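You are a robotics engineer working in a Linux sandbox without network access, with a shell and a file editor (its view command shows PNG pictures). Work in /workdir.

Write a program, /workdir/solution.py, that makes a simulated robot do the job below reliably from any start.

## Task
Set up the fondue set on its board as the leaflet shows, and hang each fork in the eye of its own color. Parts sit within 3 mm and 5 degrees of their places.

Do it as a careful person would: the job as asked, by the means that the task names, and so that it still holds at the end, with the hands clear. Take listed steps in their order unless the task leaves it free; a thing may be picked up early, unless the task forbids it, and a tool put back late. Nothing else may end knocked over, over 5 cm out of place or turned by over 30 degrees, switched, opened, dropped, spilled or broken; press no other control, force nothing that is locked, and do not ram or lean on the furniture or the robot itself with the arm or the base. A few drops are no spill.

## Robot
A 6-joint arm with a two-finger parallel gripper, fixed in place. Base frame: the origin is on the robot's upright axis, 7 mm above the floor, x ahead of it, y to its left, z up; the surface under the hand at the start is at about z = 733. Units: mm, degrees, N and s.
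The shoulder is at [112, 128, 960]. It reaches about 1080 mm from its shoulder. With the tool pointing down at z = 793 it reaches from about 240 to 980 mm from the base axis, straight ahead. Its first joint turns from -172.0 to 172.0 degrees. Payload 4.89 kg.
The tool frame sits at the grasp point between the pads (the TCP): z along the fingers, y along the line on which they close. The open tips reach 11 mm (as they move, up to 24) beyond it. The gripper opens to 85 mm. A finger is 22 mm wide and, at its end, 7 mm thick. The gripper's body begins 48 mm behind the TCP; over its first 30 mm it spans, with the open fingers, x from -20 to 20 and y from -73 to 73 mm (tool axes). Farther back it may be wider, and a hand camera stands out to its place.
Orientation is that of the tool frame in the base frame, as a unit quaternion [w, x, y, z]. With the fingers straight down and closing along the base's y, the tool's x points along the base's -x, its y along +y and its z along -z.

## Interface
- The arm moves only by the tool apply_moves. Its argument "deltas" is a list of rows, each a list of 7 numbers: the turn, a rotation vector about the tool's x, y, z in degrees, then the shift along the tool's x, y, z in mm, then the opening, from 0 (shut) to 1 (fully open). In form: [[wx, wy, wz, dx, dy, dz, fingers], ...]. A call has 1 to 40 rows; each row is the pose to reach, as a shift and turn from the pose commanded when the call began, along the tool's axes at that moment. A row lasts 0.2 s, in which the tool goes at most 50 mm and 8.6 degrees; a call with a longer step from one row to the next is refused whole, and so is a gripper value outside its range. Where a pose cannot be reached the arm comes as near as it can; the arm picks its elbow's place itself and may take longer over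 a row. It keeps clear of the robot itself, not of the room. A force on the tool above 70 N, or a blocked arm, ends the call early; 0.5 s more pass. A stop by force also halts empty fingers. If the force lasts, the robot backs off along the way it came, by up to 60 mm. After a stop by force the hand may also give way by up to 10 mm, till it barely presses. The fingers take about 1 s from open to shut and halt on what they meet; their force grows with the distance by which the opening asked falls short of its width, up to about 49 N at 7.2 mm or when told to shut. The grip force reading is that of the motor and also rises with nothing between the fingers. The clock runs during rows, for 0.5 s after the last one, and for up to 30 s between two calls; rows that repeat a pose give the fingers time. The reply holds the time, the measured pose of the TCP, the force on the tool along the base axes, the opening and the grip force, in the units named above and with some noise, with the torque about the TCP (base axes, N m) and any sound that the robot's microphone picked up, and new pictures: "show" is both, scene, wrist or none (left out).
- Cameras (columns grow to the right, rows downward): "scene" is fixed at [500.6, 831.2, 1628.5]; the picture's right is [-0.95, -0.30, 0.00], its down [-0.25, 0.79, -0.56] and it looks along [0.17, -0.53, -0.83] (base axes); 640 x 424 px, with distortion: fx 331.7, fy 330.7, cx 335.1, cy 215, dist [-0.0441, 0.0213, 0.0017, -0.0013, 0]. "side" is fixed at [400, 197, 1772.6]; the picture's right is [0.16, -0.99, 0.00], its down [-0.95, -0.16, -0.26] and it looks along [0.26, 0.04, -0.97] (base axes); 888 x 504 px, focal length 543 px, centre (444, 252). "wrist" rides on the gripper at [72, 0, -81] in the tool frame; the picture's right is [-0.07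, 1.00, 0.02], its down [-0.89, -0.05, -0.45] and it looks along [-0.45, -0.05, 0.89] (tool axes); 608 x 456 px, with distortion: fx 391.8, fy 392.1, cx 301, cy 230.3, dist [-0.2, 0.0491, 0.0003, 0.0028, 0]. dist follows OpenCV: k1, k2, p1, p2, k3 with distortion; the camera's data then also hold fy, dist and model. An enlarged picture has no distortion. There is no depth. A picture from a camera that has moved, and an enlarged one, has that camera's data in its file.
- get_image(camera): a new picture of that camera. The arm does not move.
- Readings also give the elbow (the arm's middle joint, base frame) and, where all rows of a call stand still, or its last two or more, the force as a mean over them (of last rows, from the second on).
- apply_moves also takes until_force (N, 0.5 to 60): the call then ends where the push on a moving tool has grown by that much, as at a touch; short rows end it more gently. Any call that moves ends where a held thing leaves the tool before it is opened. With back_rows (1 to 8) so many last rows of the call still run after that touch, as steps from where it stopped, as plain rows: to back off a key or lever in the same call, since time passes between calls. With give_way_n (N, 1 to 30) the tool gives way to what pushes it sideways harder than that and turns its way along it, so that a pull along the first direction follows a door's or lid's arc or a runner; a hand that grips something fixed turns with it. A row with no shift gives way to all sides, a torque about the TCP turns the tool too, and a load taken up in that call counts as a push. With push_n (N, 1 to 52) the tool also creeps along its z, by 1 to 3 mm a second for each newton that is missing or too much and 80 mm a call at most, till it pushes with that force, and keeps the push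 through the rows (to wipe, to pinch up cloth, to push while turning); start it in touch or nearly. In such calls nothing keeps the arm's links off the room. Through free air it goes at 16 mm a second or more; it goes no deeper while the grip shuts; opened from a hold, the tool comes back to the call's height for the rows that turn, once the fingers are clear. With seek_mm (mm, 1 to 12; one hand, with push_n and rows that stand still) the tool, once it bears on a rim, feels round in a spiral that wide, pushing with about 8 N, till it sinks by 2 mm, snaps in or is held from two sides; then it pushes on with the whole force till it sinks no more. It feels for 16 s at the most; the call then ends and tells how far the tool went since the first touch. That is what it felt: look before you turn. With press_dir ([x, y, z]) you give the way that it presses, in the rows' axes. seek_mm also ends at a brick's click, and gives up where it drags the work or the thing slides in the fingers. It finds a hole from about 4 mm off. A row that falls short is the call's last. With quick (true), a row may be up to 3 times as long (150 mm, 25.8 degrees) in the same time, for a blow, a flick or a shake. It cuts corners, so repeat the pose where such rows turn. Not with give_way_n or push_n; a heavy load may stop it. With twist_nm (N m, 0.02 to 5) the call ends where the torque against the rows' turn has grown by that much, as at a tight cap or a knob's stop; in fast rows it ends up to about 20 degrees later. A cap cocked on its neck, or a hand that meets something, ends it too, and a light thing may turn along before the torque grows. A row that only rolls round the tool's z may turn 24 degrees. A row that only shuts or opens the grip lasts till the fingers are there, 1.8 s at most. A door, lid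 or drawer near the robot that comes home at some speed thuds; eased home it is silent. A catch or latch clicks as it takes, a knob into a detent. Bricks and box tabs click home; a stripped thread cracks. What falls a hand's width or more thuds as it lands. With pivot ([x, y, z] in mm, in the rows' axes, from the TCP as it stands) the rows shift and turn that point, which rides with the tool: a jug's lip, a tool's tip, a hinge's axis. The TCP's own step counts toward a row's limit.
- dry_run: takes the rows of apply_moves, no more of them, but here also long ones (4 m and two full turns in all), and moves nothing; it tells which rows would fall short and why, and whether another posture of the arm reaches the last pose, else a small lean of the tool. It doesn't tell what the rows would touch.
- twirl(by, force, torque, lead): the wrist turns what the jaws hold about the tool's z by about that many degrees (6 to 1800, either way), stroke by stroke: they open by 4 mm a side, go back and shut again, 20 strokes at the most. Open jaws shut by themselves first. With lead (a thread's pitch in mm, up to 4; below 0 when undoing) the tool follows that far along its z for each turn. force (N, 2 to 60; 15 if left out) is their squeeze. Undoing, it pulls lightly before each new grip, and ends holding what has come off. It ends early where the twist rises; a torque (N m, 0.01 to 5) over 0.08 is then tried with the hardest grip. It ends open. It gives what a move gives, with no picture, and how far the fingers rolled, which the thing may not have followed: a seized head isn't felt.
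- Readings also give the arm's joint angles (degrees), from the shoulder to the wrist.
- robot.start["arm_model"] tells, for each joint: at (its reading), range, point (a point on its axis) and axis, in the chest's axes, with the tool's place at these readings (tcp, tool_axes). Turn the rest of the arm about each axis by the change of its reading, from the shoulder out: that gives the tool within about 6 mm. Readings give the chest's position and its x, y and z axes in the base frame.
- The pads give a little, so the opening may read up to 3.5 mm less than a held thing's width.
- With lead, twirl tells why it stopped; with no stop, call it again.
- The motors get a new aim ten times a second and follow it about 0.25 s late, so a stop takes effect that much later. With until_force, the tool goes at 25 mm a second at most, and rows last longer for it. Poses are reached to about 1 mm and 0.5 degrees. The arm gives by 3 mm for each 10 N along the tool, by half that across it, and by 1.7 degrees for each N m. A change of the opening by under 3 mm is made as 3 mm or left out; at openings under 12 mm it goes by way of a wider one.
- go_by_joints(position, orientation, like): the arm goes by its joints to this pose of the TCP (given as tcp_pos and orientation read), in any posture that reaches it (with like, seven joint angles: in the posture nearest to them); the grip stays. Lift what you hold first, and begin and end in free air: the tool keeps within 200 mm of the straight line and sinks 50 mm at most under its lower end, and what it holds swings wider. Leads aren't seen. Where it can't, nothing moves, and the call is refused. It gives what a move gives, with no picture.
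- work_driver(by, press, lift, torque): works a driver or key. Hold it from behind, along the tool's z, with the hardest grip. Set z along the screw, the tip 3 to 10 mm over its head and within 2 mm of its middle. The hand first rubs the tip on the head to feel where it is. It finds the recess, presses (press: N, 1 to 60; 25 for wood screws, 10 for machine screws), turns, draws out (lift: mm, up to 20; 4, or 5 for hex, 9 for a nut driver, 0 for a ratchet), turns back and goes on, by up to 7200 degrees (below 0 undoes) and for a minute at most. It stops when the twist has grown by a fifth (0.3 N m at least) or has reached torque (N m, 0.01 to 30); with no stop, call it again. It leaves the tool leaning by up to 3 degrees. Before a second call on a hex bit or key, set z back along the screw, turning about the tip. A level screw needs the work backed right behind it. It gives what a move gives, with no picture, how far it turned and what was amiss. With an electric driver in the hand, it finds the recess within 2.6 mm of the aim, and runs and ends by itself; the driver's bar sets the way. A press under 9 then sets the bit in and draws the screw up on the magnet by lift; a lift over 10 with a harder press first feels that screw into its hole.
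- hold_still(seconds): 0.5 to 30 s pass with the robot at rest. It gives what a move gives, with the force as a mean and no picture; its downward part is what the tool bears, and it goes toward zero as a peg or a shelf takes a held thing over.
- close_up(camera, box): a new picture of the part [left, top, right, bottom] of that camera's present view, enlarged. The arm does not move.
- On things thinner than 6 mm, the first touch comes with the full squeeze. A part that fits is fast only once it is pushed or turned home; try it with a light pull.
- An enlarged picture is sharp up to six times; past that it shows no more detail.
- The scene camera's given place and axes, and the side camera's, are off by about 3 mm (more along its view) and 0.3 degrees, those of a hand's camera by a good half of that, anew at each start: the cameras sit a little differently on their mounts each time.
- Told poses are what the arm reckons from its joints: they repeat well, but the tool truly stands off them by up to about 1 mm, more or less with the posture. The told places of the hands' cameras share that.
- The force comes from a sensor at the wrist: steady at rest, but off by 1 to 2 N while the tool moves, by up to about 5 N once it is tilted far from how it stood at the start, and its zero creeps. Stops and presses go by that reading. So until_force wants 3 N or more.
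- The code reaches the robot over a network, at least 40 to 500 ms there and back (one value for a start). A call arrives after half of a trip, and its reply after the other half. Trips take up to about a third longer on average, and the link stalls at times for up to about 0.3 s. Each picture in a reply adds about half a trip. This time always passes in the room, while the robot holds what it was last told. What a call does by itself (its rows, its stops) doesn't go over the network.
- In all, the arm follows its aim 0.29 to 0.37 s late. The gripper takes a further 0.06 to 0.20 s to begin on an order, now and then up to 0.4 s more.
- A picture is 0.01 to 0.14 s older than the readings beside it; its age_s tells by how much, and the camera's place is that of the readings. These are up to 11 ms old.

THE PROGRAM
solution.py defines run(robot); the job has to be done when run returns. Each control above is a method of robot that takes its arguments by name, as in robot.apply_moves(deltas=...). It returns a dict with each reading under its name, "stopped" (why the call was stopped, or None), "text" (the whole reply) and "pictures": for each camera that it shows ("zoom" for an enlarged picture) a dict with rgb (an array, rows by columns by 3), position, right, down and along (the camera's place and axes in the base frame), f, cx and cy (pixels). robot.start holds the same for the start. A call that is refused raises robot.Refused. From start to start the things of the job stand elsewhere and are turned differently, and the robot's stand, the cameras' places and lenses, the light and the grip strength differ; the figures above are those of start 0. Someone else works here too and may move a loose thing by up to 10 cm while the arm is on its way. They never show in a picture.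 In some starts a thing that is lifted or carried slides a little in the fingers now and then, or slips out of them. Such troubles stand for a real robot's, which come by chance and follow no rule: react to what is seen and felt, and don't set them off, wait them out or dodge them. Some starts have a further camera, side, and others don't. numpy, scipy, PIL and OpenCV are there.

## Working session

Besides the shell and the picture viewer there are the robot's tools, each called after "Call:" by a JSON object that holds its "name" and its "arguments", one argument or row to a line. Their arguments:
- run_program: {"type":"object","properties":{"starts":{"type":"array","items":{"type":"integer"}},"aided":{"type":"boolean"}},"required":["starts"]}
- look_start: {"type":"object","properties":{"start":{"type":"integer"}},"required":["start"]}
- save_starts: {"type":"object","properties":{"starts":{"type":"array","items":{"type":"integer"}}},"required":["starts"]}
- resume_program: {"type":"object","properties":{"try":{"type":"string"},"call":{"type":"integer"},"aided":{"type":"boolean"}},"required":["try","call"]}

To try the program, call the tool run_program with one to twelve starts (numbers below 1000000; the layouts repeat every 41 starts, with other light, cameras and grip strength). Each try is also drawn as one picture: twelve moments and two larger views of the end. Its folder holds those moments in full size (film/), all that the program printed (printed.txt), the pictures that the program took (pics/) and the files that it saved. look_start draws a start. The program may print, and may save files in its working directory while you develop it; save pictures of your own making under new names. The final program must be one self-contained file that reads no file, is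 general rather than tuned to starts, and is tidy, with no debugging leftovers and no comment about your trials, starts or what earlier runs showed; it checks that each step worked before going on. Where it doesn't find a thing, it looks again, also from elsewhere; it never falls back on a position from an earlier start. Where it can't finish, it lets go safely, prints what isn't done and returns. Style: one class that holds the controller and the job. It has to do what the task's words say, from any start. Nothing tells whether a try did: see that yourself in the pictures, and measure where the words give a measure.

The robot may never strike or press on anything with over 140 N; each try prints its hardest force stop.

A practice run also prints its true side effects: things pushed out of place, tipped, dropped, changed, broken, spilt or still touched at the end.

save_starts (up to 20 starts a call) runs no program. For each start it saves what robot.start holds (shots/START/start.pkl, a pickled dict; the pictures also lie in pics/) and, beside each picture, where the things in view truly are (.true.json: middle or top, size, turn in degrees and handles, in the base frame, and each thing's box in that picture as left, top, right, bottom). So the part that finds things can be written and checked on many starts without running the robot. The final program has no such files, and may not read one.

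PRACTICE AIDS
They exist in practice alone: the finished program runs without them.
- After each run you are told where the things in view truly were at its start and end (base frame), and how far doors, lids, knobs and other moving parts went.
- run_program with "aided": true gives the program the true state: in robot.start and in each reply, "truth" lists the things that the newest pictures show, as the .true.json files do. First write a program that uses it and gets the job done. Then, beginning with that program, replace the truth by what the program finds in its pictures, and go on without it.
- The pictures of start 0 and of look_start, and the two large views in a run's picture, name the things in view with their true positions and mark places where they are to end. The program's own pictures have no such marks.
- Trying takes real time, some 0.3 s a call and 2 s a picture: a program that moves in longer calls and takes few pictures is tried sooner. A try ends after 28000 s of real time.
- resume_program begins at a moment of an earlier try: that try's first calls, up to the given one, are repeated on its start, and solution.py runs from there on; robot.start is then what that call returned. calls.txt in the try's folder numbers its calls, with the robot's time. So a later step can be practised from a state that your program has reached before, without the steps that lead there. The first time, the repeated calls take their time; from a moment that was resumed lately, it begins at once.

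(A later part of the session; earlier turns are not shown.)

Call:
{"name": "run_program", "arguments": {
  "starts": [2,5,7,8,9,10],
  "aided": true
}}

```text
start 2: the program ran to its end; ended at 990 s after 382 calls; force stops 0; side effects: fondue leg2 was dropped, not set down; picture: runs/019_start2/film.png
truly, at the start (base frame, mm): fondue board middle [743.0, 232.0, 792.0], turned 102.0 degrees; burner cup middle [573.0, 160.0, 750.0], turned 43.0 degrees; burner cover middle [546.0, 348.0, 745.0], turned 7.0 degrees; stand leg middle [754.0, -198.0, 780.0], turned 108.0 degrees; stand leg middle [790.0, -186.0, 780.0], turned 108.0 degrees; stand leg middle [826.0, -174.0, 780.0], turned 108.0 degrees; stand ring middle [797.0, -34.0, 745.0], turned -119.0 degrees; fondue pot middle [615.0, 535.0, 767.0], turned -51.0 degrees; pot lid middle [795.0, 508.0, 755.0], turned 160.0 degrees; green fondue fork middle [644.0, -13.0, 759.0], turned -100.0 degrees; red fondue fork middle [619.0, -149.0, 759.0], turned -100.0 degrees; blue fondue fork middle [628.0, -104.0, 759.0], turned -100.0 degrees; yellow fondue fork middle [636.0, -70.0, 759.0], turned -92.0 degrees
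truly, at the end (base frame, mm): fondue board middle [743.0, 232.0, 792.0], turned 102.0 degrees; burner cup middle [750.0, 195.0, 765.0], turned 57.0 degrees; burner cover middle [749.0, 195.0, 780.0], turned -24.0 degrees; stand leg middle [703.0, 185.0, 790.0], turned 12.0 degrees; stand leg middle [784.0, 159.0, 790.0], turned 132.0 degrees; stand leg middle [803.0, 206.0, 755.0], turned -150.0 degrees; stand ring middle [797.0, -34.0, 745.0], turned -120.0 degrees; fondue pot middle [615.0, 535.0, 767.0], turned -51.0 degrees; pot lid middle [795.0, 508.0, 755.0], turned 160.0 degrees; green fondue fork middle [644.0, -13.0, 759.0], turned -100.0 degrees; red fondue fork middle [619.0, -149.0, 759.0], turned -100.0 degrees; blue fondue fork middle [628.0, -104.0, 759.0], turned -100.0 degrees; yellow fondue fork middle [641.0, -64.0, 757.0], turned -85.0 degrees; fork rest middle [612.0, -78.0, 747.0], turned -100.0 degrees
leg: it has slipped out of the fingers
leg: it has slipped out of the fingers
leg: it has slipped out of the fingers
The fondue set is set up.

start 5: the program crashed; ended at 851 s after 328 calls; force stops 0; side effects: none; picture: runs/019_start5/film.png
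truly, at the start (base frame, mm): fondue board middle [798.0, 89.0, 797.0], turned -109.0 degrees; burner cup middle [599.0, 97.0, 753.0], turned 21.0 degrees; burner cover middle [593.0, 165.0, 748.0], turned -42.0 degrees; stand leg middle [623.0, -287.0, 784.0], turned 83.0 degrees; stand leg middle [662.0, -293.0, 784.0], turned 83.0 degrees; stand leg middle [701.0, -298.0, 784.0], turned -99.0 degrees; stand ring middle [781.0, -144.0, 747.0], turned -106.0 degrees; fondue pot middle [865.0, 429.0, 771.0], turned -69.0 degrees; pot lid middle [608.0, 404.0, 759.0], turned 149.0 degrees; green fondue fork middle [606.0, -19.0, 759.0], turned -112.0 degrees; red fondue fork middle [602.0, -73.0, 759.0], turned -105.0 degrees; blue fondue fork middle [591.0, -114.0, 759.0], turned -105.0 degrees; yellow fondue fork middle [592.0, -159.0, 758.0], turned -103.0 degrees; fork rest middle [579.0, -89.0, 748.0], turned -105.0 degrees; leg rack middle [662.0, -293.0, 750.0], turned -7.0 degrees
truly, at the end (base frame, mm): fondue board middle [798.0, 88.0, 797.0], turned -109.0 degrees; burner cup middle [811.0, 125.0, 769.0], turned 6.0 degrees; burner cover middle [812.0, 125.0, 785.0], turned -41.0 degrees; stand leg middle [860.0, 108.0, 795.0], turned 161.0 degrees; stand leg middle [750.0, -289.0, 743.0], turned 15.0 degrees; stand leg middle [701.0, -298.0, 784.0], turned -99.0 degrees; stand ring middle [781.0, -144.0, 747.0], turned -106.0 degrees; fondue pot middle [865.0, 429.0, 771.0], turned -69.0 degrees; pot lid middle [608.0, 404.0, 759.0], turned 149.0 degrees; green fondue fork middle [606.0, -19.0, 759.0], turned -112.0 degrees; red fondue fork middle [602.0, -73.0, 759.0], turned -105.0 degrees; blue fondue fork middle [591.0, -114.0, 759.0],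 turned -105.0 degrees; yellow fondue fork middle [592.0, -159.0, 758.0], turned -103.0 degrees; fondue leaflet middle [1045.0, 126.0, 868.0], turned -95.0 degrees; fork rest middle [579.0, -89.0, 748.0], turned -105.0 degrees
leg: it has slipped out of the fingers
leg: it has slipped out of the fingers
leg: stopped in row 18: the arm was blocked (forearm on something outside); the commanded pose is now the measured one
leg: stopped in row 19: the arm was blocked; the commanded pose is now the measured one
leg: stopped in row 16: the arm was blocked; the commanded pose is now the measured one
leg: stopped in row 25: the arm was blocked; the commanded pose is now the measured one
Traceback (most recent call last):
  File "solution.py", line 1920, in run
    try: s.run()
         ~~~~~^^
  File "solution.py", line 1825, in run
    self.assemble()
    ~~~~~~~~~~~~~^^
  File "solution.py", line 1813, in assemble
    self.install(seat)
    ~~~~~~~~~~~~^^^^^^
  File "solution.py", line 1958, in install
    super().install(seat)
    ~~~~~~~~~~~~~~~^^^^^^
  File "solution.py", line 1758, in install
    lid = next(other for other in self.seats if other.kind == "lid")
StopIteration

start 7: the program crashed; ended at 826 s after 323 calls; force stops 0; side effects: none; picture: runs/019_start7/film.png
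truly, at the start (base frame, mm): fondue board middle [896.0, 47.0, 802.0], turned 89.0 degrees; burner cup middle [728.0, 57.0, 760.0], turned 135.0 degrees; burner cover middle [732.0, 177.0, 755.0], turned -126.0 degrees; stand leg middle [849.0, -330.0, 790.0], turned 74.0 degrees; stand leg middle [885.0, -340.0, 790.0], turned 74.0 degrees; stand leg middle [921.0, -351.0, 790.0], turned 74.0 degrees; stand ring middle [879.0, -183.0, 755.0], turned -116.0 degrees; fondue pot middle [719.0, 342.0, 777.0], turned -162.0 degrees; pot lid middle [921.0, 274.0, 766.0], turned 73.0 degrees; green fondue fork middle [700.0, -287.0, 769.0], turned -85.0 degrees; red fondue fork middle [700.0, -213.0, 769.0], turned -81.0 degrees; blue fondue fork middle [705.0, -166.0, 769.0], turned -90.0 degrees; yellow fondue fork middle [704.0, -253.0, 769.0], turned -90.0 degrees; fork rest middle [684.0, -231.0, 757.0], turned -90.0 degrees
truly, at the end (base frame, mm): fondue board middle [896.0, 47.0, 802.0], turned 89.0 degrees; burner cup middle [896.0, 10.0, 776.0], turned 135.0 degrees; burner cover middle [896.0, 10.0, 790.0], turned -143.0 degrees; stand leg middle [847.0, 10.0, 800.0], turned 178.0 degrees; stand leg middle [885.0, -340.0, 790.0], turned 74.0 degrees; stand leg middle [921.0, -351.0, 790.0], turned 74.0 degrees; stand ring middle [879.0, -183.0, 755.0], turned -116.0 degrees; fondue pot middle [719.0, 342.0, 777.0], turned -162.0 degrees; pot lid middle [921.0, 274.0, 766.0], turned 73.0 degrees; green fondue fork middle [700.0, -287.0, 769.0], turned -85.0 degrees; red fondue fork middle [700.0, -213.0, 769.0], turned -81.0 degrees; blue fondue fork middle [705.0, -166.0, 769.0], turned -90.0 degrees; yellow fondue fork middle [704.0, -253.0, 769.0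], turned -90.0 degrees
leg: it has slipped out of the fingers
leg: it has slipped out of the fingers
Traceback (most recent call last):
  File "solution.py", line 1920, in run
    try: s.run()
         ~~~~~^^
  File "solution.py", line 1825, in run
    self.assemble()
    ~~~~~~~~~~~~~^^
  File "solution.py", line 1813, in assemble
    self.install(seat)
    ~~~~~~~~~~~~^^^^^^
  File "solution.py", line 1958, in install
    super().install(seat)
    ~~~~~~~~~~~~~~~^^^^^^
  File "solution.py", line 1758, in install
    lid = next(other for other in self.seats if other.kind == "lid")
StopIteration

start 8: the program crashed; ended at 1101 s after 397 calls; force stops 0; side effects: none; picture: runs/019_start8/film.png
truly, at the start (base frame, mm): fondue board middle [692.0, 67.0, 793.0], turned -68.0 degrees; burner cup middle [531.0, 12.0, 751.0], turned -127.0 degrees; burner cover middle [665.0, 248.0, 746.0], turned 111.0 degrees; stand leg middle [664.0, -230.0, 780.0], turned 65.0 degrees; stand leg middle [698.0, -245.0, 780.0], turned 67.0 degrees; stand leg middle [732.0, -261.0, 780.0], turned 65.0 degrees; stand ring middle [710.0, -125.0, 746.0], turned -96.0 degrees; fondue pot middle [818.0, 433.0, 768.0], turned -154.0 degrees; pot lid middle [628.0, 431.0, 757.0], turned -159.0 degrees; green fondue fork middle [560.0, -101.0, 759.0], turned -100.0 degrees; red fondue fork middle [542.0, -194.0, 759.0], turned -93.0 degrees; blue fondue fork middle [548.0, -159.0, 759.0], turned -104.0 degrees; yellow fondue fork middle [534.0, -240.0, 759.0], turned -100.0 degrees; fork rest middle [527.0, -167.0, 748.0], turned -100.0 degrees; leg rack middle [698.0, -245.0, 749.0], turned -25.0 degrees
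truly, at the end (base frame, mm): fondue board middle [692.0, 67.0, 793.0], turned -68.0 degrees; burner cup middle [678.0, 101.0, 766.0], turned -95.0 degrees; burner cover middle [678.0, 101.0, 781.0], turned 97.0 degrees; stand leg middle [723.0, 120.0, 791.0], turned 21.0 degrees; stand leg middle [698.0, -245.0, 780.0], turned 67.0 degrees; stand leg middle [732.0, -261.0, 780.0], turned 65.0 degrees; stand ring middle [710.0, -125.0, 746.0], turned -96.0 degrees; fondue pot middle [818.0, 433.0, 768.0], turned -154.0 degrees; pot lid middle [628.0, 431.0, 757.0], turned -159.0 degrees; green fondue fork middle [559.0, -100.0, 759.0], turned -100.0 degrees; red fondue fork middle [512.0, -189.0, 759.0], turned 98.0 degrees; blue fondue fork middle [547.0, -159.0, 759.0], turned -104.0 degrees; yellow fondue fork middle [534.0, -240.0, 759.0], turned -100.0 degrees
cup: there is no free way for the arm
cup: there is no free way for the arm
cup: there is no free way for the arm
cup: there is no free way for the arm
cup: there is no free way for the arm
cup: the fingers met something on their way down
leg: it has slipped out of the fingers
leg: it has slipped out of the fingers
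Traceback (most recent call last):
  File "solution.py", line 1920, in run
    try: s.run()
         ~~~~~^^
  File "solution.py", line 1825, in run
    self.assemble()
    ~~~~~~~~~~~~~^^
  File "solution.py", line 1813, in assemble
    self.install(seat)
    ~~~~~~~~~~~~^^^^^^
  File "solution.py", line 1958, in install
    super().install(seat)
    ~~~~~~~~~~~~~~~^^^^^^
  File "solution.py", line 1758, in install
    lid = next(other for other in self.seats if other.kind == "lid")
StopIteration

start 9: the program ran to its end; ended at 646 s after 245 calls; force stops 0; side effects: none; picture: runs/019_start9/film.png
truly, at the start (base frame, mm): fondue board middle [739.0, 125.0, 801.0], turned 4.0 degrees; burner cup middle [557.0, -13.0, 761.0], turned -22.0 degrees; burner cover middle [560.0, 102.0, 756.0], turned 104.0 degrees; stand leg middle [811.0, -265.0, 789.0], turned 110.0 degrees; stand leg middle [849.0, -260.0, 789.0], turned 112.0 degrees; stand leg middle [883.0, -246.0, 789.0], turned 112.0 degrees; stand ring middle [752.0, -32.0, 755.0], turned 84.0 degrees; fondue pot middle [633.0, 450.0, 777.0], turned 97.0 degrees; pot lid middle [854.0, 419.0, 766.0], turned 99.0 degrees; green fondue fork middle [603.0, -248.0, 767.0], turned -87.0 degrees; red fondue fork middle [595.0, -167.0, 767.0], turned -81.0 degrees; blue fondue fork middle [600.0, -202.0, 767.0], turned -87.0 degrees; yellow fondue fork middle [597.0, -97.0, 767.0], turned -88.0 degrees; fork rest middle [579.0, -180.0, 757.0], turned -87.0 degrees
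truly, at the end (base frame, mm): fondue board middle [739.0, 125.0, 801.0], turned 4.0 degrees; burner cup middle [703.0, 122.0, 775.0], turned -37.0 degrees; burner cover middle [703.0, 122.0, 790.0], turned 104.0 degrees; stand leg middle [710.0, 8.0, 750.0], turned 135.0 degrees; stand leg middle [849.0, -260.0, 789.0], turned 112.0 degrees; stand leg middle [883.0, -246.0, 789.0], turned 112.0 degrees; stand ring middle [755.0, -34.0, 755.0], turned 83.0 degrees; fondue pot middle [633.0, 450.0, 777.0], turned 97.0 degrees; pot lid middle [854.0, 419.0, 766.0], turned 99.0 degrees; green fondue fork middle [603.0, -248.0, 767.0], turned -87.0 degrees; red fondue fork middle [595.0, -167.0, 767.0], turned -81.0 degrees; blue fondue fork middle [600.0, -202.0, 767.0], turned -87.0 degrees; yellow fondue fork middle [597.0, -97.0, 767.0], turned -88.0 degrees; fork rest middle [579.0, -180.0, 757.0], turned -87.0 degrees
cup: there is no free way for the arm
cup: there is no free way for the arm
cup: there is no free way for the arm
cup: there is no free way for the arm
leg: it has slipped out of the fingers
Giving up: the leg was not found
Not done: leg, leg, leg, ring, pot, lid

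start 10: the program ran to its end; ended at 1720 s after 698 calls; force stops 1, the hardest at 70 N; side effects: fondue pot was dropped, not set down; fondue leg2 was dropped, not set down; fondue ring was dropped, not set down; picture: runs/019_start10/film.png
truly, at the start (base frame, mm): fondue board middle [876.0, 253.0, 792.0], turned -106.0 degrees; burner cup middle [733.0, 145.0, 750.0], turned 86.0 degrees; burner cover middle [707.0, 218.0, 745.0], turned -79.0 degrees; stand leg middle [858.0, -152.0, 779.0], turned 96.0 degrees; stand leg middle [897.0, -162.0, 779.0], turned 96.0 degrees; stand leg middle [935.0, -158.0, 779.0], turned 96.0 degrees; stand ring middle [907.0, 7.0, 745.0], turned -82.0 degrees; fondue pot middle [723.0, 514.0, 767.0], turned -136.0 degrees; pot lid middle [897.0, 466.0, 755.0], turned 112.0 degrees; green fondue fork middle [729.0, 2.0, 756.0], turned -78.0 degrees; red fondue fork middle [739.0, -42.0, 756.0], turned -90.0 degrees; blue fondue fork middle [748.0, -86.0, 756.0], turned -69.0 degrees; yellow fondue fork middle [764.0, -145.0, 756.0], turned -79.0 degrees; fork rest middle [725.0, -68.0, 746.0], turned -78.0 degrees
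truly, at the end (base frame, mm): fondue board middle [877.0, 254.0, 792.0], turned -106.0 degrees; burner cup middle [887.0, 290.0, 765.0], turned 71.0 degrees; burner cover middle [887.0, 290.0, 780.0], turned -64.0 degrees; stand leg middle [934.0, 277.0, 790.0], turned 164.0 degrees; stand leg middle [875.0, 337.0, 790.0], turned -76.0 degrees; stand leg middle [851.0, 256.0, 790.0], turned 44.0 degrees; stand ring middle [886.0, 289.0, 827.0], turned 111.0 degrees; fondue pot middle [881.0, 303.0, 855.0], turned -84.0 degrees; pot lid middle [1002.0, 499.0, 757.0], turned 148.0 degrees; green fondue fork middle [729.0, 2.0, 756.0], turned -78.0 degrees; red fondue fork middle [739.0, -42.0, 756.0], turned -90.0 degrees; blue fondue fork middle [748.0, -86.0, 756.0], turned -69.0 degrees; yellow fondue fork middle [764.0, -145.0, 756.0], turned -79.0 degrees
leg: it has slipped out of the fingers
leg: it has slipped out of the fingers
leg: it has slipped out of the fingers
leg: the fingers did not close on it
leg: it has slipped out of the fingers
ring: it has slipped out of the fingers
pot: it has slipped out of the fingers
lid: it has slipped out of the fingers
The fondue set is set up.
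```

```bash
cd /workdir && wc -l src/*.py && cat src/0_head.py src/1_arm.py
```

```text
  110 src/0_head.py
  123 src/1_arm.py
  126 src/2_cam.py
  124 src/3_shapes.py
  192 src/4_fit.py
  223 src/5_search.py
  253 src/6_plan.py
  342 src/7_look.py
  342 src/8_job.py
    4 src/9_run.py
 1839 total
"""Sets up the fondue set on its board and hangs each fork in the eye of its colour.

Poses are 4 x 4 matrices in the base frame (mm). The shapes of the parts are given at their
nominal size; the size of the set at hand is measured on the board.
"""
import itertools
from types import SimpleNamespace as Record

import cv2
import numpy as np
from scipy import ndimage
from scipy.spatial import cKDTree
from scipy.spatial.transform import Rotation

X, Y, Z = np.eye(3)


class FondueJob:
    """The arm's controller, the search for the parts in pictures, and the job itself."""

    FULL_GAP = 85.0
    HOVER = 55.0                            # height from which the hand comes down on a part
    POISE = 35.0                            # height over its seat at which a held part is looked at
    ROUND = ("cup", "cover", "ring", "lid")
    SLIM = ("leg", "fork")
    SEARCH_ORDER = ("lid", "pot", "ring", "blue fork", "green fork", "yellow fork", "red fork",
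                    "cover", "leg", "cup")

    def __init__(self, robot):
        self.robot = robot
        self.arm = self.read_arm(robot.start)
        self.note(robot.start)
        self.aim, self.opening = self.tool.copy(), self.FULL_GAP
        pictures = robot.start["pictures"]
        self.mount = self.inverse(self.tool) @ self.camera_pose(pictures["wrist"])
        self.trim = {camera: np.eye(4) for camera in pictures}
        self.fixed = [camera for camera in pictures if camera != "wrist"]
        self.shapes = self.all_shapes()
        self.surfaces = self.all_surfaces()
        self.scale, self.table = 0.96, 738.0        # rough until the board is measured
        self.board = self.leaflet = self.held = self.hold = self.grip = None
        self.colours, self.scenery = self.COLOURS, np.zeros((0, 3))
        self.overviews = []
        self.decoys = []                            # poses at which a part was sought in vain
        self.emptied = []                           # pieces of rack and rest whose parts are gone
        self.borders, self.fences = [], []          # planes round the table, and before walls
        self.leeway = 0                             # taken off the margins round rack, rest and walls
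        self.random = np.random.default_rng(0)
        self.seats = self.all_seats()
        self.parts = [Record(kind=seat.kind, pose=None, placed=False, fallen=False, laid=False)
                      for seat in self.seats]
        self.misses = []                            # poses of the hand at which a grip failed

    # ------------------------------------------------------------------ poses

    @staticmethod
    def pose(position=(0, 0, 0), *turns):
        """The pose at a position, turned by rotation vectors (degrees) about its own axes."""
        result = np.eye(4)
        result[:3, 3] = position
        for turn in turns:
            result[:3, :3] = result[:3, :3] @ cv2.Rodrigues(np.radians(turn, dtype=float))[0]
        return result

    @classmethod
    def turn(cls, *turns):
        return cls.pose((0, 0, 0), *turns)

    @staticmethod
    def shifted(pose, shift):
        result = pose.copy()
        result[:3, 3] += shift
        return result

    @staticmethod
    def inverse(pose):
        return np.linalg.inv(pose)

    @staticmethod
    def apply(pose, points):
        return np.asarray(points, float) @ pose[:3, :3].T + pose[:3, 3]

    @classmethod
    def step(cls, start, end):
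        """The turn (degrees) and the shift from one pose to another, in the first one's axes."""
        change = cls.inverse(start) @ end
        return Rotation.from_matrix(change[:3, :3]).as_rotvec(degrees=True), change[:3, 3]

    @classmethod
    def between(cls, start, end, share):
        turn, shift = cls.step(start, end)
        return start @ cls.pose(shift * share, turn * share)

    @staticmethod
    def heading(vector):
        return np.degrees(np.arctan2(vector[1], vector[0]))

    @staticmethod
    def direction(degrees):
        angle = np.radians(degrees)
        return np.stack([np.cos(angle), np.sin(angle), np.zeros_like(angle)], -1)

    @staticmethod
    def wrapped(angle, period=360):
        return (angle + period / 2) % period - period / 2

    @staticmethod
    def angle(a, b):
        return np.degrees(np.arccos(np.clip(np.dot(a, b), -1, 1)))

    # ------------------------------------------------------------------ arm

    def read_arm(self, start):
        """Takes the lengths of the links and the joints' ranges from the arm's model."""
        model = start["arm_model"]
        point, across = np.array(model["point"]), np.array(model["axis"][1])
        tcp, along = np.array(model["tcp"]), np.array(model["axis"][6])
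        hand = (tcp - point[5]) @ along
        wrist = tcp - hand * along
        links = [point[3] - point[1], point[4] - point[3], wrist - point[4]]
        upper, fore, offset = (np.linalg.norm(np.cross(link, across)) for link in links)
        return Record(base=point[0] + start["chest position"], upper=upper, fore=fore,
                      offset=offset, hand=hand, aside=(wrist - point[0]) @ across,
                      limits=np.delete(np.array(model["range"]), 2, 0))

    def joints(self, pose, bend=12):
        """The joint angles for a pose of the tool, elbow up, or None if it is out of reach."""
        arm, along = self.arm, pose[:3, 2]
        wrist = pose[:3, 3] - arm.hand * along - arm.base
        radius = np.hypot(*wrist[:2])
        if radius < 2 * arm.aside:
            return None
        swing = self.heading(wrist) - np.degrees(np.arcsin(arm.aside / radius))
        ahead, across = self.direction(swing), self.direction(swing + 90)
        pitch = np.arctan2(along @ ahead, -along[2])
        axis = -np.cos(pitch) * ahead - np.sin(pitch) * Z
        out, up = wrist @ ahead - arm.offset * np.cos(pitch), wrist[2] + arm.offset * axis[2]
        cosine = (out ** 2 + up ** 2 - arm.upper ** 2 - arm.fore ** 2) / (2 * arm.upper * arm.fore)
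        if not -0.9 < cosine < np.cos(np.radians(bend)):
            return None
        elbow = np.arccos(cosine)
        lean = np.arctan2(out, up) - np.arctan2(arm.fore * np.sin(elbow),
                                                arm.upper + arm.fore * cosine)
        roll = np.arctan2(-axis @ pose[:3, 1], axis @ pose[:3, 0])
        angles = np.array([swing, *np.degrees([lean, elbow, lean + elbow + pitch]),
                           self.angle(across, along), np.degrees(roll)])
        inside = np.all(angles > arm.limits[:, 0] + 1) and np.all(angles < arm.limits[:, 1] - 1)
        return angles if inside and 18 < angles[4] < 162 else None

    def skeleton(self, angles):
        """The tool's pose at these joint angles, and the arm's corners from shoulder to wrist."""
        arm = self.arm
        swing, lean, elbow, pitch, yaw, roll = angles
        frame = self.pose(arm.base, swing * Z, lean * Y)
        corners = list(self.apply(frame, [arm.aside * Y, arm.aside * Y + arm.upper * Z]))
        for link in (self.pose(arm.upper * Z, elbow * Y), self.pose(arm.fore * Z, -pitch * Y),
                     self.pose(arm.aside * Y), self.pose(arm.offset * X, (90 - yaw) * X)):
            frame = frame @ link
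            corners.append(frame[:3, 3])
        return frame @ self.pose(-arm.hand * Z, 180 * Y, roll * Z), np.array(corners)

    def bearing(self, point):
        """The direction in which a point lies from the arm's upright axis."""
        return self.heading(point - self.arm.base)

    def hand_pose(self, position, heading, tilt=0):
        """Fingers down and swung by tilt towards the heading, with the camera trailing."""
        return self.pose(position, heading * Z, (180 - tilt) * Y)

    def drawn_in(self, pose):
        """The pose, moved towards the arm's middle range as far as it takes to reach it."""
        outward = self.direction(self.bearing(pose[:3, 3] - self.arm.hand * pose[:3, 2]))
        far = np.hypot(*(pose[:3, 3] - self.arm.base)[:2]) > 600
        for distance in range(0, 200, 5):
            nearer = self.shifted(pose, outward * (-distance if far else distance))
            if self.joints(nearer, bend=8) is not None:
                return nearer
        return None

    def note(self, reply):
        """Keeps the readings of a reply."""
        w, x, y, z = reply["orientation"]
        self.tool = self.pose(reply["tcp_pos"])
        self.tool[:3, :3] = Rotation.from_quat([x, y, z, w]).as_matrix()
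        self.angles = np.delete(np.array(reply["joint angles"], float), 2)
        self.force = np.array(reply.get("mean force", reply["contact_force"]), float)
        self.gap = reply["finger_gap"]

    def follow(self, poses, **options):
        """Leads the tool through the poses; returns why it was stopped, or None."""
        for first in range(0, len(poses), 40):
            batch = poses[first:first + 40]
            rows = [np.r_[(*self.step(self.aim, pose), self.opening / self.FULL_GAP)].tolist()
                    for pose in batch]
            reply = self.robot.apply_moves(deltas=rows, **options)
            self.note(reply)
            turn, shift = self.step(batch[-1], self.tool)
            astray = np.linalg.norm(shift) > 8 or np.linalg.norm(turn) > 3
            lost = self.held and (self.gap < 0.6 * self.hold.width - 1.5
                                  or "left the tool" in (reply["stopped"] or ""))
            if reply["stopped"] or astray or lost:
                self.aim = self.tool.copy()
                if lost:
                    self.lose_part()
                return reply["stopped"] or "the arm fell short"
            free = np.linalg.norm(self.force) < 6
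            self.aim = self.between(batch[-1], self.tool, 0.3 if free else 0)
        return None

    def line(self, goal, pace=30.0, **options):
        """Moves straight to a pose, by at most pace mm a row."""
        turn, shift = self.step(self.aim, goal)
        count = int(max(np.linalg.norm(shift) / pace, np.linalg.norm(turn) / 7)) + 1
        return self.follow([self.between(self.aim, goal, (i + 1) / count) for i in range(count)],
                           **options)

    def settle(self, goal, within=0.35):
        """Moves to a pose close by and corrects what the arm's friction leaves over."""
        for _ in range(4):
            self.line(goal, pace=8)
            if np.linalg.norm((self.tool - goal)[:2, 3]) < within:
                break

    def set_fingers(self, gap):
        rows = 3 + int(abs(self.gap - gap) / 17)
        self.opening = float(np.clip(gap, 0, self.FULL_GAP))
        self.follow([self.aim] * rows)

    @staticmethod
    def tip_reach(gap):
        """How far the finger tips stand out beyond the TCP at an opening."""
        return np.sqrt(57.2 ** 2 - (gap / 2 - 5) ** 2) - 32.5
```

```bash
cd /workdir && cat src/6_plan.py
```

```text
    # ------------------------------------------------------------------ room for the hand

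    @staticmethod
    def thinned(points, spacing):
        """The highest of the points in each cell of a grid."""
        points = points[np.argsort(-points[:, 2])]
        cells = (points // spacing).astype(np.int64) @ (1, 1 << 14, 1 << 28)
        return points[np.unique(cells, return_index=True)[1]]

    @classmethod
    def surface(cls, shape, spacing=2):
        patches = []
        for a, b, c, d in shape.corners[shape.faces]:
            lengths = np.linalg.norm([[b - a, c - d], [d - a, c - b]], axis=2).max(1)
            across, along = (lengths / spacing + 2).astype(int)
            patches.extend(np.linspace(np.linspace(a, b, across), np.linspace(d, c, across), along))
        return cls.thinned(np.concatenate(patches), spacing)

    def all_surfaces(self):
        """Points on each kind of thing, and on what may lie under a fork on its rest."""
        def slab(x, y, width, depth, low, high):
            return self.block([(width / 2, depth / 2, z) for z in (low, high)], None,
                              self.pose((x, y, 0)))

        roof = [[(x, y, z) for y, z in ((-6, 0), (140, 254), (205, 0))] for x in (-206, 206)]
        surfaces = {kind: self.surface(shape) for kind, shape in self.shapes.items()}
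        surfaces["board"] = self.surface(self.joined(
            self.shapes["board"], slab(0, 0, 250, 180, 8, 16), slab(98, 0, 16, 154, 108, 115)))
        surfaces["rest"] = self.surface(self.joined(
            slab(0, 0, 80, 140, 0, 5), slab(0, -54, 80, 40, 0, 15), slab(0, 35, 80, 46, 0, 20)))
        surfaces["slot"] = self.surface(slab(0, 0, 60, 44, -5, 17))
        surfaces["leaflet"] = self.surface(
            self.loft([[(-206, 110, 80)] * 3, *roof, [(206, 110, 80)] * 3], None), 8)
        return surfaces

    def bedding(self, part):
        """The piece of the rack or rest, if any, that a part lies in, as (kind, pose)."""
        if self.holder(part.kind, part.pose):
            return [("slot", part.pose)]
        if (part.kind.endswith("fork") and abs(part.pose[2, 2]) < 0.3 and not part.fallen
                and part.pose[2, 3] > self.table + 11):
            return [("rest", self.pose((*part.pose[:2, 3], self.table),
                                       (self.heading(part.pose[:3, 2]) + 90) * Z))]
        return []

    def obstacles(self, near=None, without=None):
        """Points on all that stands on the table, closely spaced around one place."""
        things = [] if self.board is None else [("board", self.board)]
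        things += [(part.kind, part.pose) for part in self.known(without)]
        things += [(kind, self.shifted(pose, -self.leeway * Z))
                   for kind, pose in sum(map(self.bedding, self.known()), self.emptied)]
        points = np.concatenate([self.scenery] + [self.apply(pose, self.surfaces[kind] * self.scale)
                                                  for kind, pose in things])
        close = points[:0] if near is None else points[np.linalg.norm(points - near, axis=1) < 85]
        return np.r_[self.thinned(points, 8), close]

    def on_table(self, points):
        """How far points lie within the borders of the table."""
        return np.min([offset - points @ normal for normal, offset in self.borders], 0)

    MARGINS = [1, 1, 1, 1, 2, 2, 2, 2, 2, 3, 3, 6, 6, 6, 6]     # least room for each block (mm)

    def distances(self, frame, blocks, points):
        """How far each block, given by its corners in a frame, is from points, table and walls."""
        local = self.apply(self.inverse(frame), points).astype(np.float32)
        for block in blocks:
            corners = self.apply(frame, block)
            near = local[points[:, 2] > corners[:, 2].min() - (100 if len(block) == 1 else 25)]
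            outside = near - np.clip(near, block.min(0), block.max(0))
            yield min(np.einsum("ij,ij->i", outside, outside).min(initial=1e6) ** 0.5,
                      corners[:, 2].min() - self.table,
                      *(offset + 2 * self.leeway - (corners @ normal).max()
                        for normal, offset in self.fences))

    def room(self, pose, gaps, points):
        """The free room around fingers, palm, camera, wrist and forearm, at one or more gaps."""
        x, y, z = self.mount[:3, 3]
        fingers = map(np.concatenate, zip(*map(self.finger_blocks, np.atleast_1d(gaps))))
        corners = self.skeleton(self.joints(pose, bend=0))[1]
        knots = self.apply(self.inverse(pose), [*corners[3:], 0.3 * corners[2] + 0.7 * corners[3]])
        room = self.distances(pose, [
            *fingers, self.box_corners((-40, 40), (-45, 45), (-200, -78)),
            self.box_corners((-57, x + 23), (y - 22, y + 22), (-125, max(z + 5, -76))),
            *knots[:, None]], points)
        return (distance - radius for distance, radius in zip(room, [0] * 11 + [62, 70, 70, 50]))

    def route(self, goal, level, inward):
        """Poses that lead across by the joints, on a level and in a curve, to above the goal."""
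        def on_level(pose, inward=0):
            shift = (level - pose[2, 3]) * Z - inward * self.direction(self.bearing(pose[:3, 3]))
            pose = self.drawn_in(self.shifted(pose, shift))
            return None if pose is None else self.joints(pose, bend=0)

        first, last = on_level(self.aim), on_level(goal)
        if first is None or last is None:
            return None
        middle = on_level(self.skeleton((first + last) / 2)[0], inward)
        bulge = 0 if middle is None else 4 * middle - 2 * (first + last)
        for count in itertools.count(2, 3):
            poses = [self.skeleton(first + (last - first) * share + bulge * share * (1 - share))[0]
                     for share in np.linspace(0, 1, count)]
            steps = np.linalg.norm([self.step(a, b) for a, b in zip(poses, poses[1:])], axis=2)
            if np.all(steps < (7.5, 35 if self.held else 45)):
                reachable = all(self.joints(pose, bend=4) is not None for pose in poses)
                return poses if reachable else None

    def travel(self, goal):
        """Goes up, across and down to a pose, as low as there is room for the hand and its load."""
        points = self.obstacles(without=self.held)

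        def room(pose):
            least = min(self.room(pose, max(self.gap, self.opening), points))
            if self.held:
                load = self.shapes[self.held.kind].corners * self.scale
                least = min(least, *self.distances(pose @ self.grip, [load], points))
            return least

        def climb(end, level):
            heights = np.linspace(0, level - end[2, 3], int((level - end[2, 3]) / 25) + 2)
            poses = [self.drawn_in(self.shifted(end, height * Z)) for height in heights[1:]]
            return [end] + [pose for pose in poses if pose is not None]

        lowest, best = max(self.aim[2, 3], goal[2, 3]), (np.inf, 0, None)
        levels = np.arange(lowest, max(lowest + 1, self.table + 420), 25)
        for level, inward in itertools.product(levels, (0, 60, 120)):
            cost = (level - lowest) / 15 + inward / 60
            poses = cost < best[0] and self.route(goal, level, inward)
            least = min(map(room, poses)) if poses else 0
            if least > 3:
                cost += max(22 - least, 0) ** 2 / 8
                if self.held:
                    cost += max(0, *(-self.on_table(pose[:3, 3]) - 30 for pose in poses)) / 3
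                best = min(best, (cost, level, poses), key=lambda way: way[0])
        _, level, poses = best
        if poses is None:
            raise RuntimeError("there is no free way for the arm")
        way = climb(self.aim, level) + poses + climb(goal, level)[::-1]
        stopped = self.follow(way[1:])
        if stopped:
            if "blocked" in stopped:
                reached = np.argmin([np.linalg.norm((pose - self.tool)[:3, 3]) for pose in way])
                self.line(way[max(reached - 2, 0)])
                self.fences = [(normal, offset - 15) for normal, offset in self.fences]
            raise RuntimeError(stopped)

    # ------------------------------------------------------------------ choosing a grip

    def lying_holds(self, part, rough):
        """Ways to hold a fork or leg that lies; rough ones only serve to lay it down elsewhere."""
        def hold(cost, z, half, width, depths, roll=0, turn=0):
            frame = self.turn((up + roll) * Z) @ self.pose((half, 0, z), 90 * Y, turn * Z)
            return cost + abs(roll) / 2, frame, self.direction(abs(roll)) @ (width, 2 * half, 0), depths

        up = max(range(0, 360, 90), key=lambda a: part.pose[2, :3] @ self.direction(a))
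        rolls = (0, -10, 10, -20, 20, -40, 40) if rough else (0,)
        if part.kind == "leg":
            half, width = (3, 24) if up % 180 else (12, 6)
            depths = (2 * half - 1.4, half + 0.5)
            holds = [hold(2 * rank, z, half, width, depths, roll) for roll in rolls[:3]
                     for rank, z in enumerate((60, 50, 68, 38, 25, 12))]
            spare = [hold(15, 40, half, 80, depths, turn=90)]
        else:
            holds = [hold(2 * rank, z, 6.5, 13, (15.5, 11.6, 9, 6.8), roll) for roll in rolls
                     for rank, z in enumerate((25, 32, 19, 40, 50, 9))]
            spare = [hold(20, z, 1.5, 3, (6.5, 4), roll) for roll in rolls for z in (-30, -55)]
        return [(cost, frame @ self.turn(a * Z), width, depths)
                for cost, frame, width, depths in holds + spare * rough for a in (0, 180)]

    def holds(self, part, goal):
        """Ways to hold a part: (cost, frame on top of what is gripped, its width, depths of grip).

        The fingers close along the frame's y.
        """
        around, quarters = range(0, 360, 15), range(0, 360, 90)
        if part.kind in ("cup", "cover", "lid"):
            top, width, depths = {"cup": (28, 54, (13, 10, 7)), "cover": (17, 54, (8.5,)),
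                                  "lid": (39, 25.8, (17, 13))}[part.kind]
            holds = [(0, self.pose(top * Z, a * Z), width, depths) for a in around]
        elif part.kind in ("ring", "pot"):
            top, radius, depths = {"ring": (16, 51.4, (12,)), "pot": (62, 58, (24,))}[part.kind]
            holds = [(0, self.pose(radius * self.direction(a) + top * Z, (a + side) * Z), 5, depths)
                     for a in around for side in (90, -90)]
        elif part.pose[2, 2] < 0.7:
            holds = self.lying_holds(part, bool(goal[2, 2] < 0.5))
        elif part.kind == "leg":
            holds = [(0, self.pose(80 * Z, a * Z), 24, (30, 22)) if a % 180 else
                     (30, self.pose(80 * Z, a * Z), 6, (30, 22)) for a in quarters]
        else:
            holds = [(0, self.pose(57 * Z, a * Z), 13, (20, 14)) for a in quarters]
        return [(cost, part.pose @ self.sized(frame), width * self.scale,
                 np.multiply(depths, self.scale)) for cost, frame, width, depths in holds]

    def grips(self, part, goal):
        """All the poses in which the hand might take a part to a goal, the handiest first."""
        down = -part.pose[:3, :3] @ goal[2, :3]         # the direction that is to point down
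        slant = 0.6 * self.angle(down, -Z)
        pad = self.box_corners(np.linspace(-11, 11, 12), (0,), np.linspace(-36, 0, 19))
        grips = []
        for cost, frame, width, depths in self.holds(part, goal):
            cost += 150 * frame[2, 1] ** 2
            cost += 25 * sum(np.linalg.norm(miss[:3, 3] - frame[:3, 3]) < 25
                             and abs(miss[:3, 1] @ frame[:3, 1]) > 0.9 for miss in self.misses)
            for tilt, (rank, depth) in itertools.product(range(-50, 51, 5), enumerate(depths)):
                hand = self.hand_pose((0, 0, 0), 0, tilt)
                points = self.apply(hand, pad + self.tip_reach(width) * Z)
                top = points[:, 2].min() + depth
                hand[:3, 3] = -points[points[:, 2] < top, 0].mean(), 0, -top
                pick = frame @ hand
                lean = self.angle(pick[:3, 2], down)
                grips += [Record(pick=pick, width=width, gap=width + slack,
                                 cost=cost + 4 * rank ** 2 + 0.6 * abs(lean - slant) + extra)
                          for slack, extra in ((14, 0), (8, 3), (4, 8))
                          if 12 < width + slack <= self.FULL_GAP and lean < 82]
        return sorted(grips, key=lambda grip: grip.cost)

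    def effort(self, pose, gaps, points, rise):
        """How awkward it is to come down to a pose from so high above; infinite if it can't be."""
        angles, above = self.joints(pose), self.joints(self.shifted(pose, rise * Z))
        if angles is None or above is None or abs(angles[5]) > 168:
            return np.inf
        room = np.inf
        for distance, margin in zip(self.room(pose, gaps, points), self.MARGINS):
            room = min(room, distance / margin)
            if room < 0.8:
                return np.inf
        return (max(60 / room - 15, 0) + abs(angles[5]) / 15
                + 0.7 * max(28 - min(angles[2], above[2]), 0) + max(abs(angles[4] - 90) - 60, 0))

    def plan(self, part, goals, rise, limit=np.inf):
        """The best grip with which to bring a part to one of the goals, given as (cost, pose)."""
        points = (self.obstacles(self.middle(part)),
                  self.obstacles(self.middle(part, goals[0][1]), part))
        known = {}

        def effort(end, pose, gaps):
            key = (end, gaps, *(pose[:3] * 20).round().astype(int).flat)
            if key not in known:
                known[key] = self.effort(pose, gaps, points[end], max(rise * end, self.HOVER))
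            return known[key]

        best = None
        for grip in self.grips(part, goals[0][1]):
            if grip.cost + goals[0][0] >= limit:
                break
            taken = grip.cost + effort(0, grip.pick, grip.gap)
            hand = self.inverse(part.pose) @ grip.pick
            for cost, goal in goals:
                if taken + cost < limit:
                    total = taken + cost + effort(1, goal @ hand, (grip.width, grip.gap))
                    if total < limit:
                        best, limit, grip.goal, grip.total = grip, total, goal, total
        return best
```

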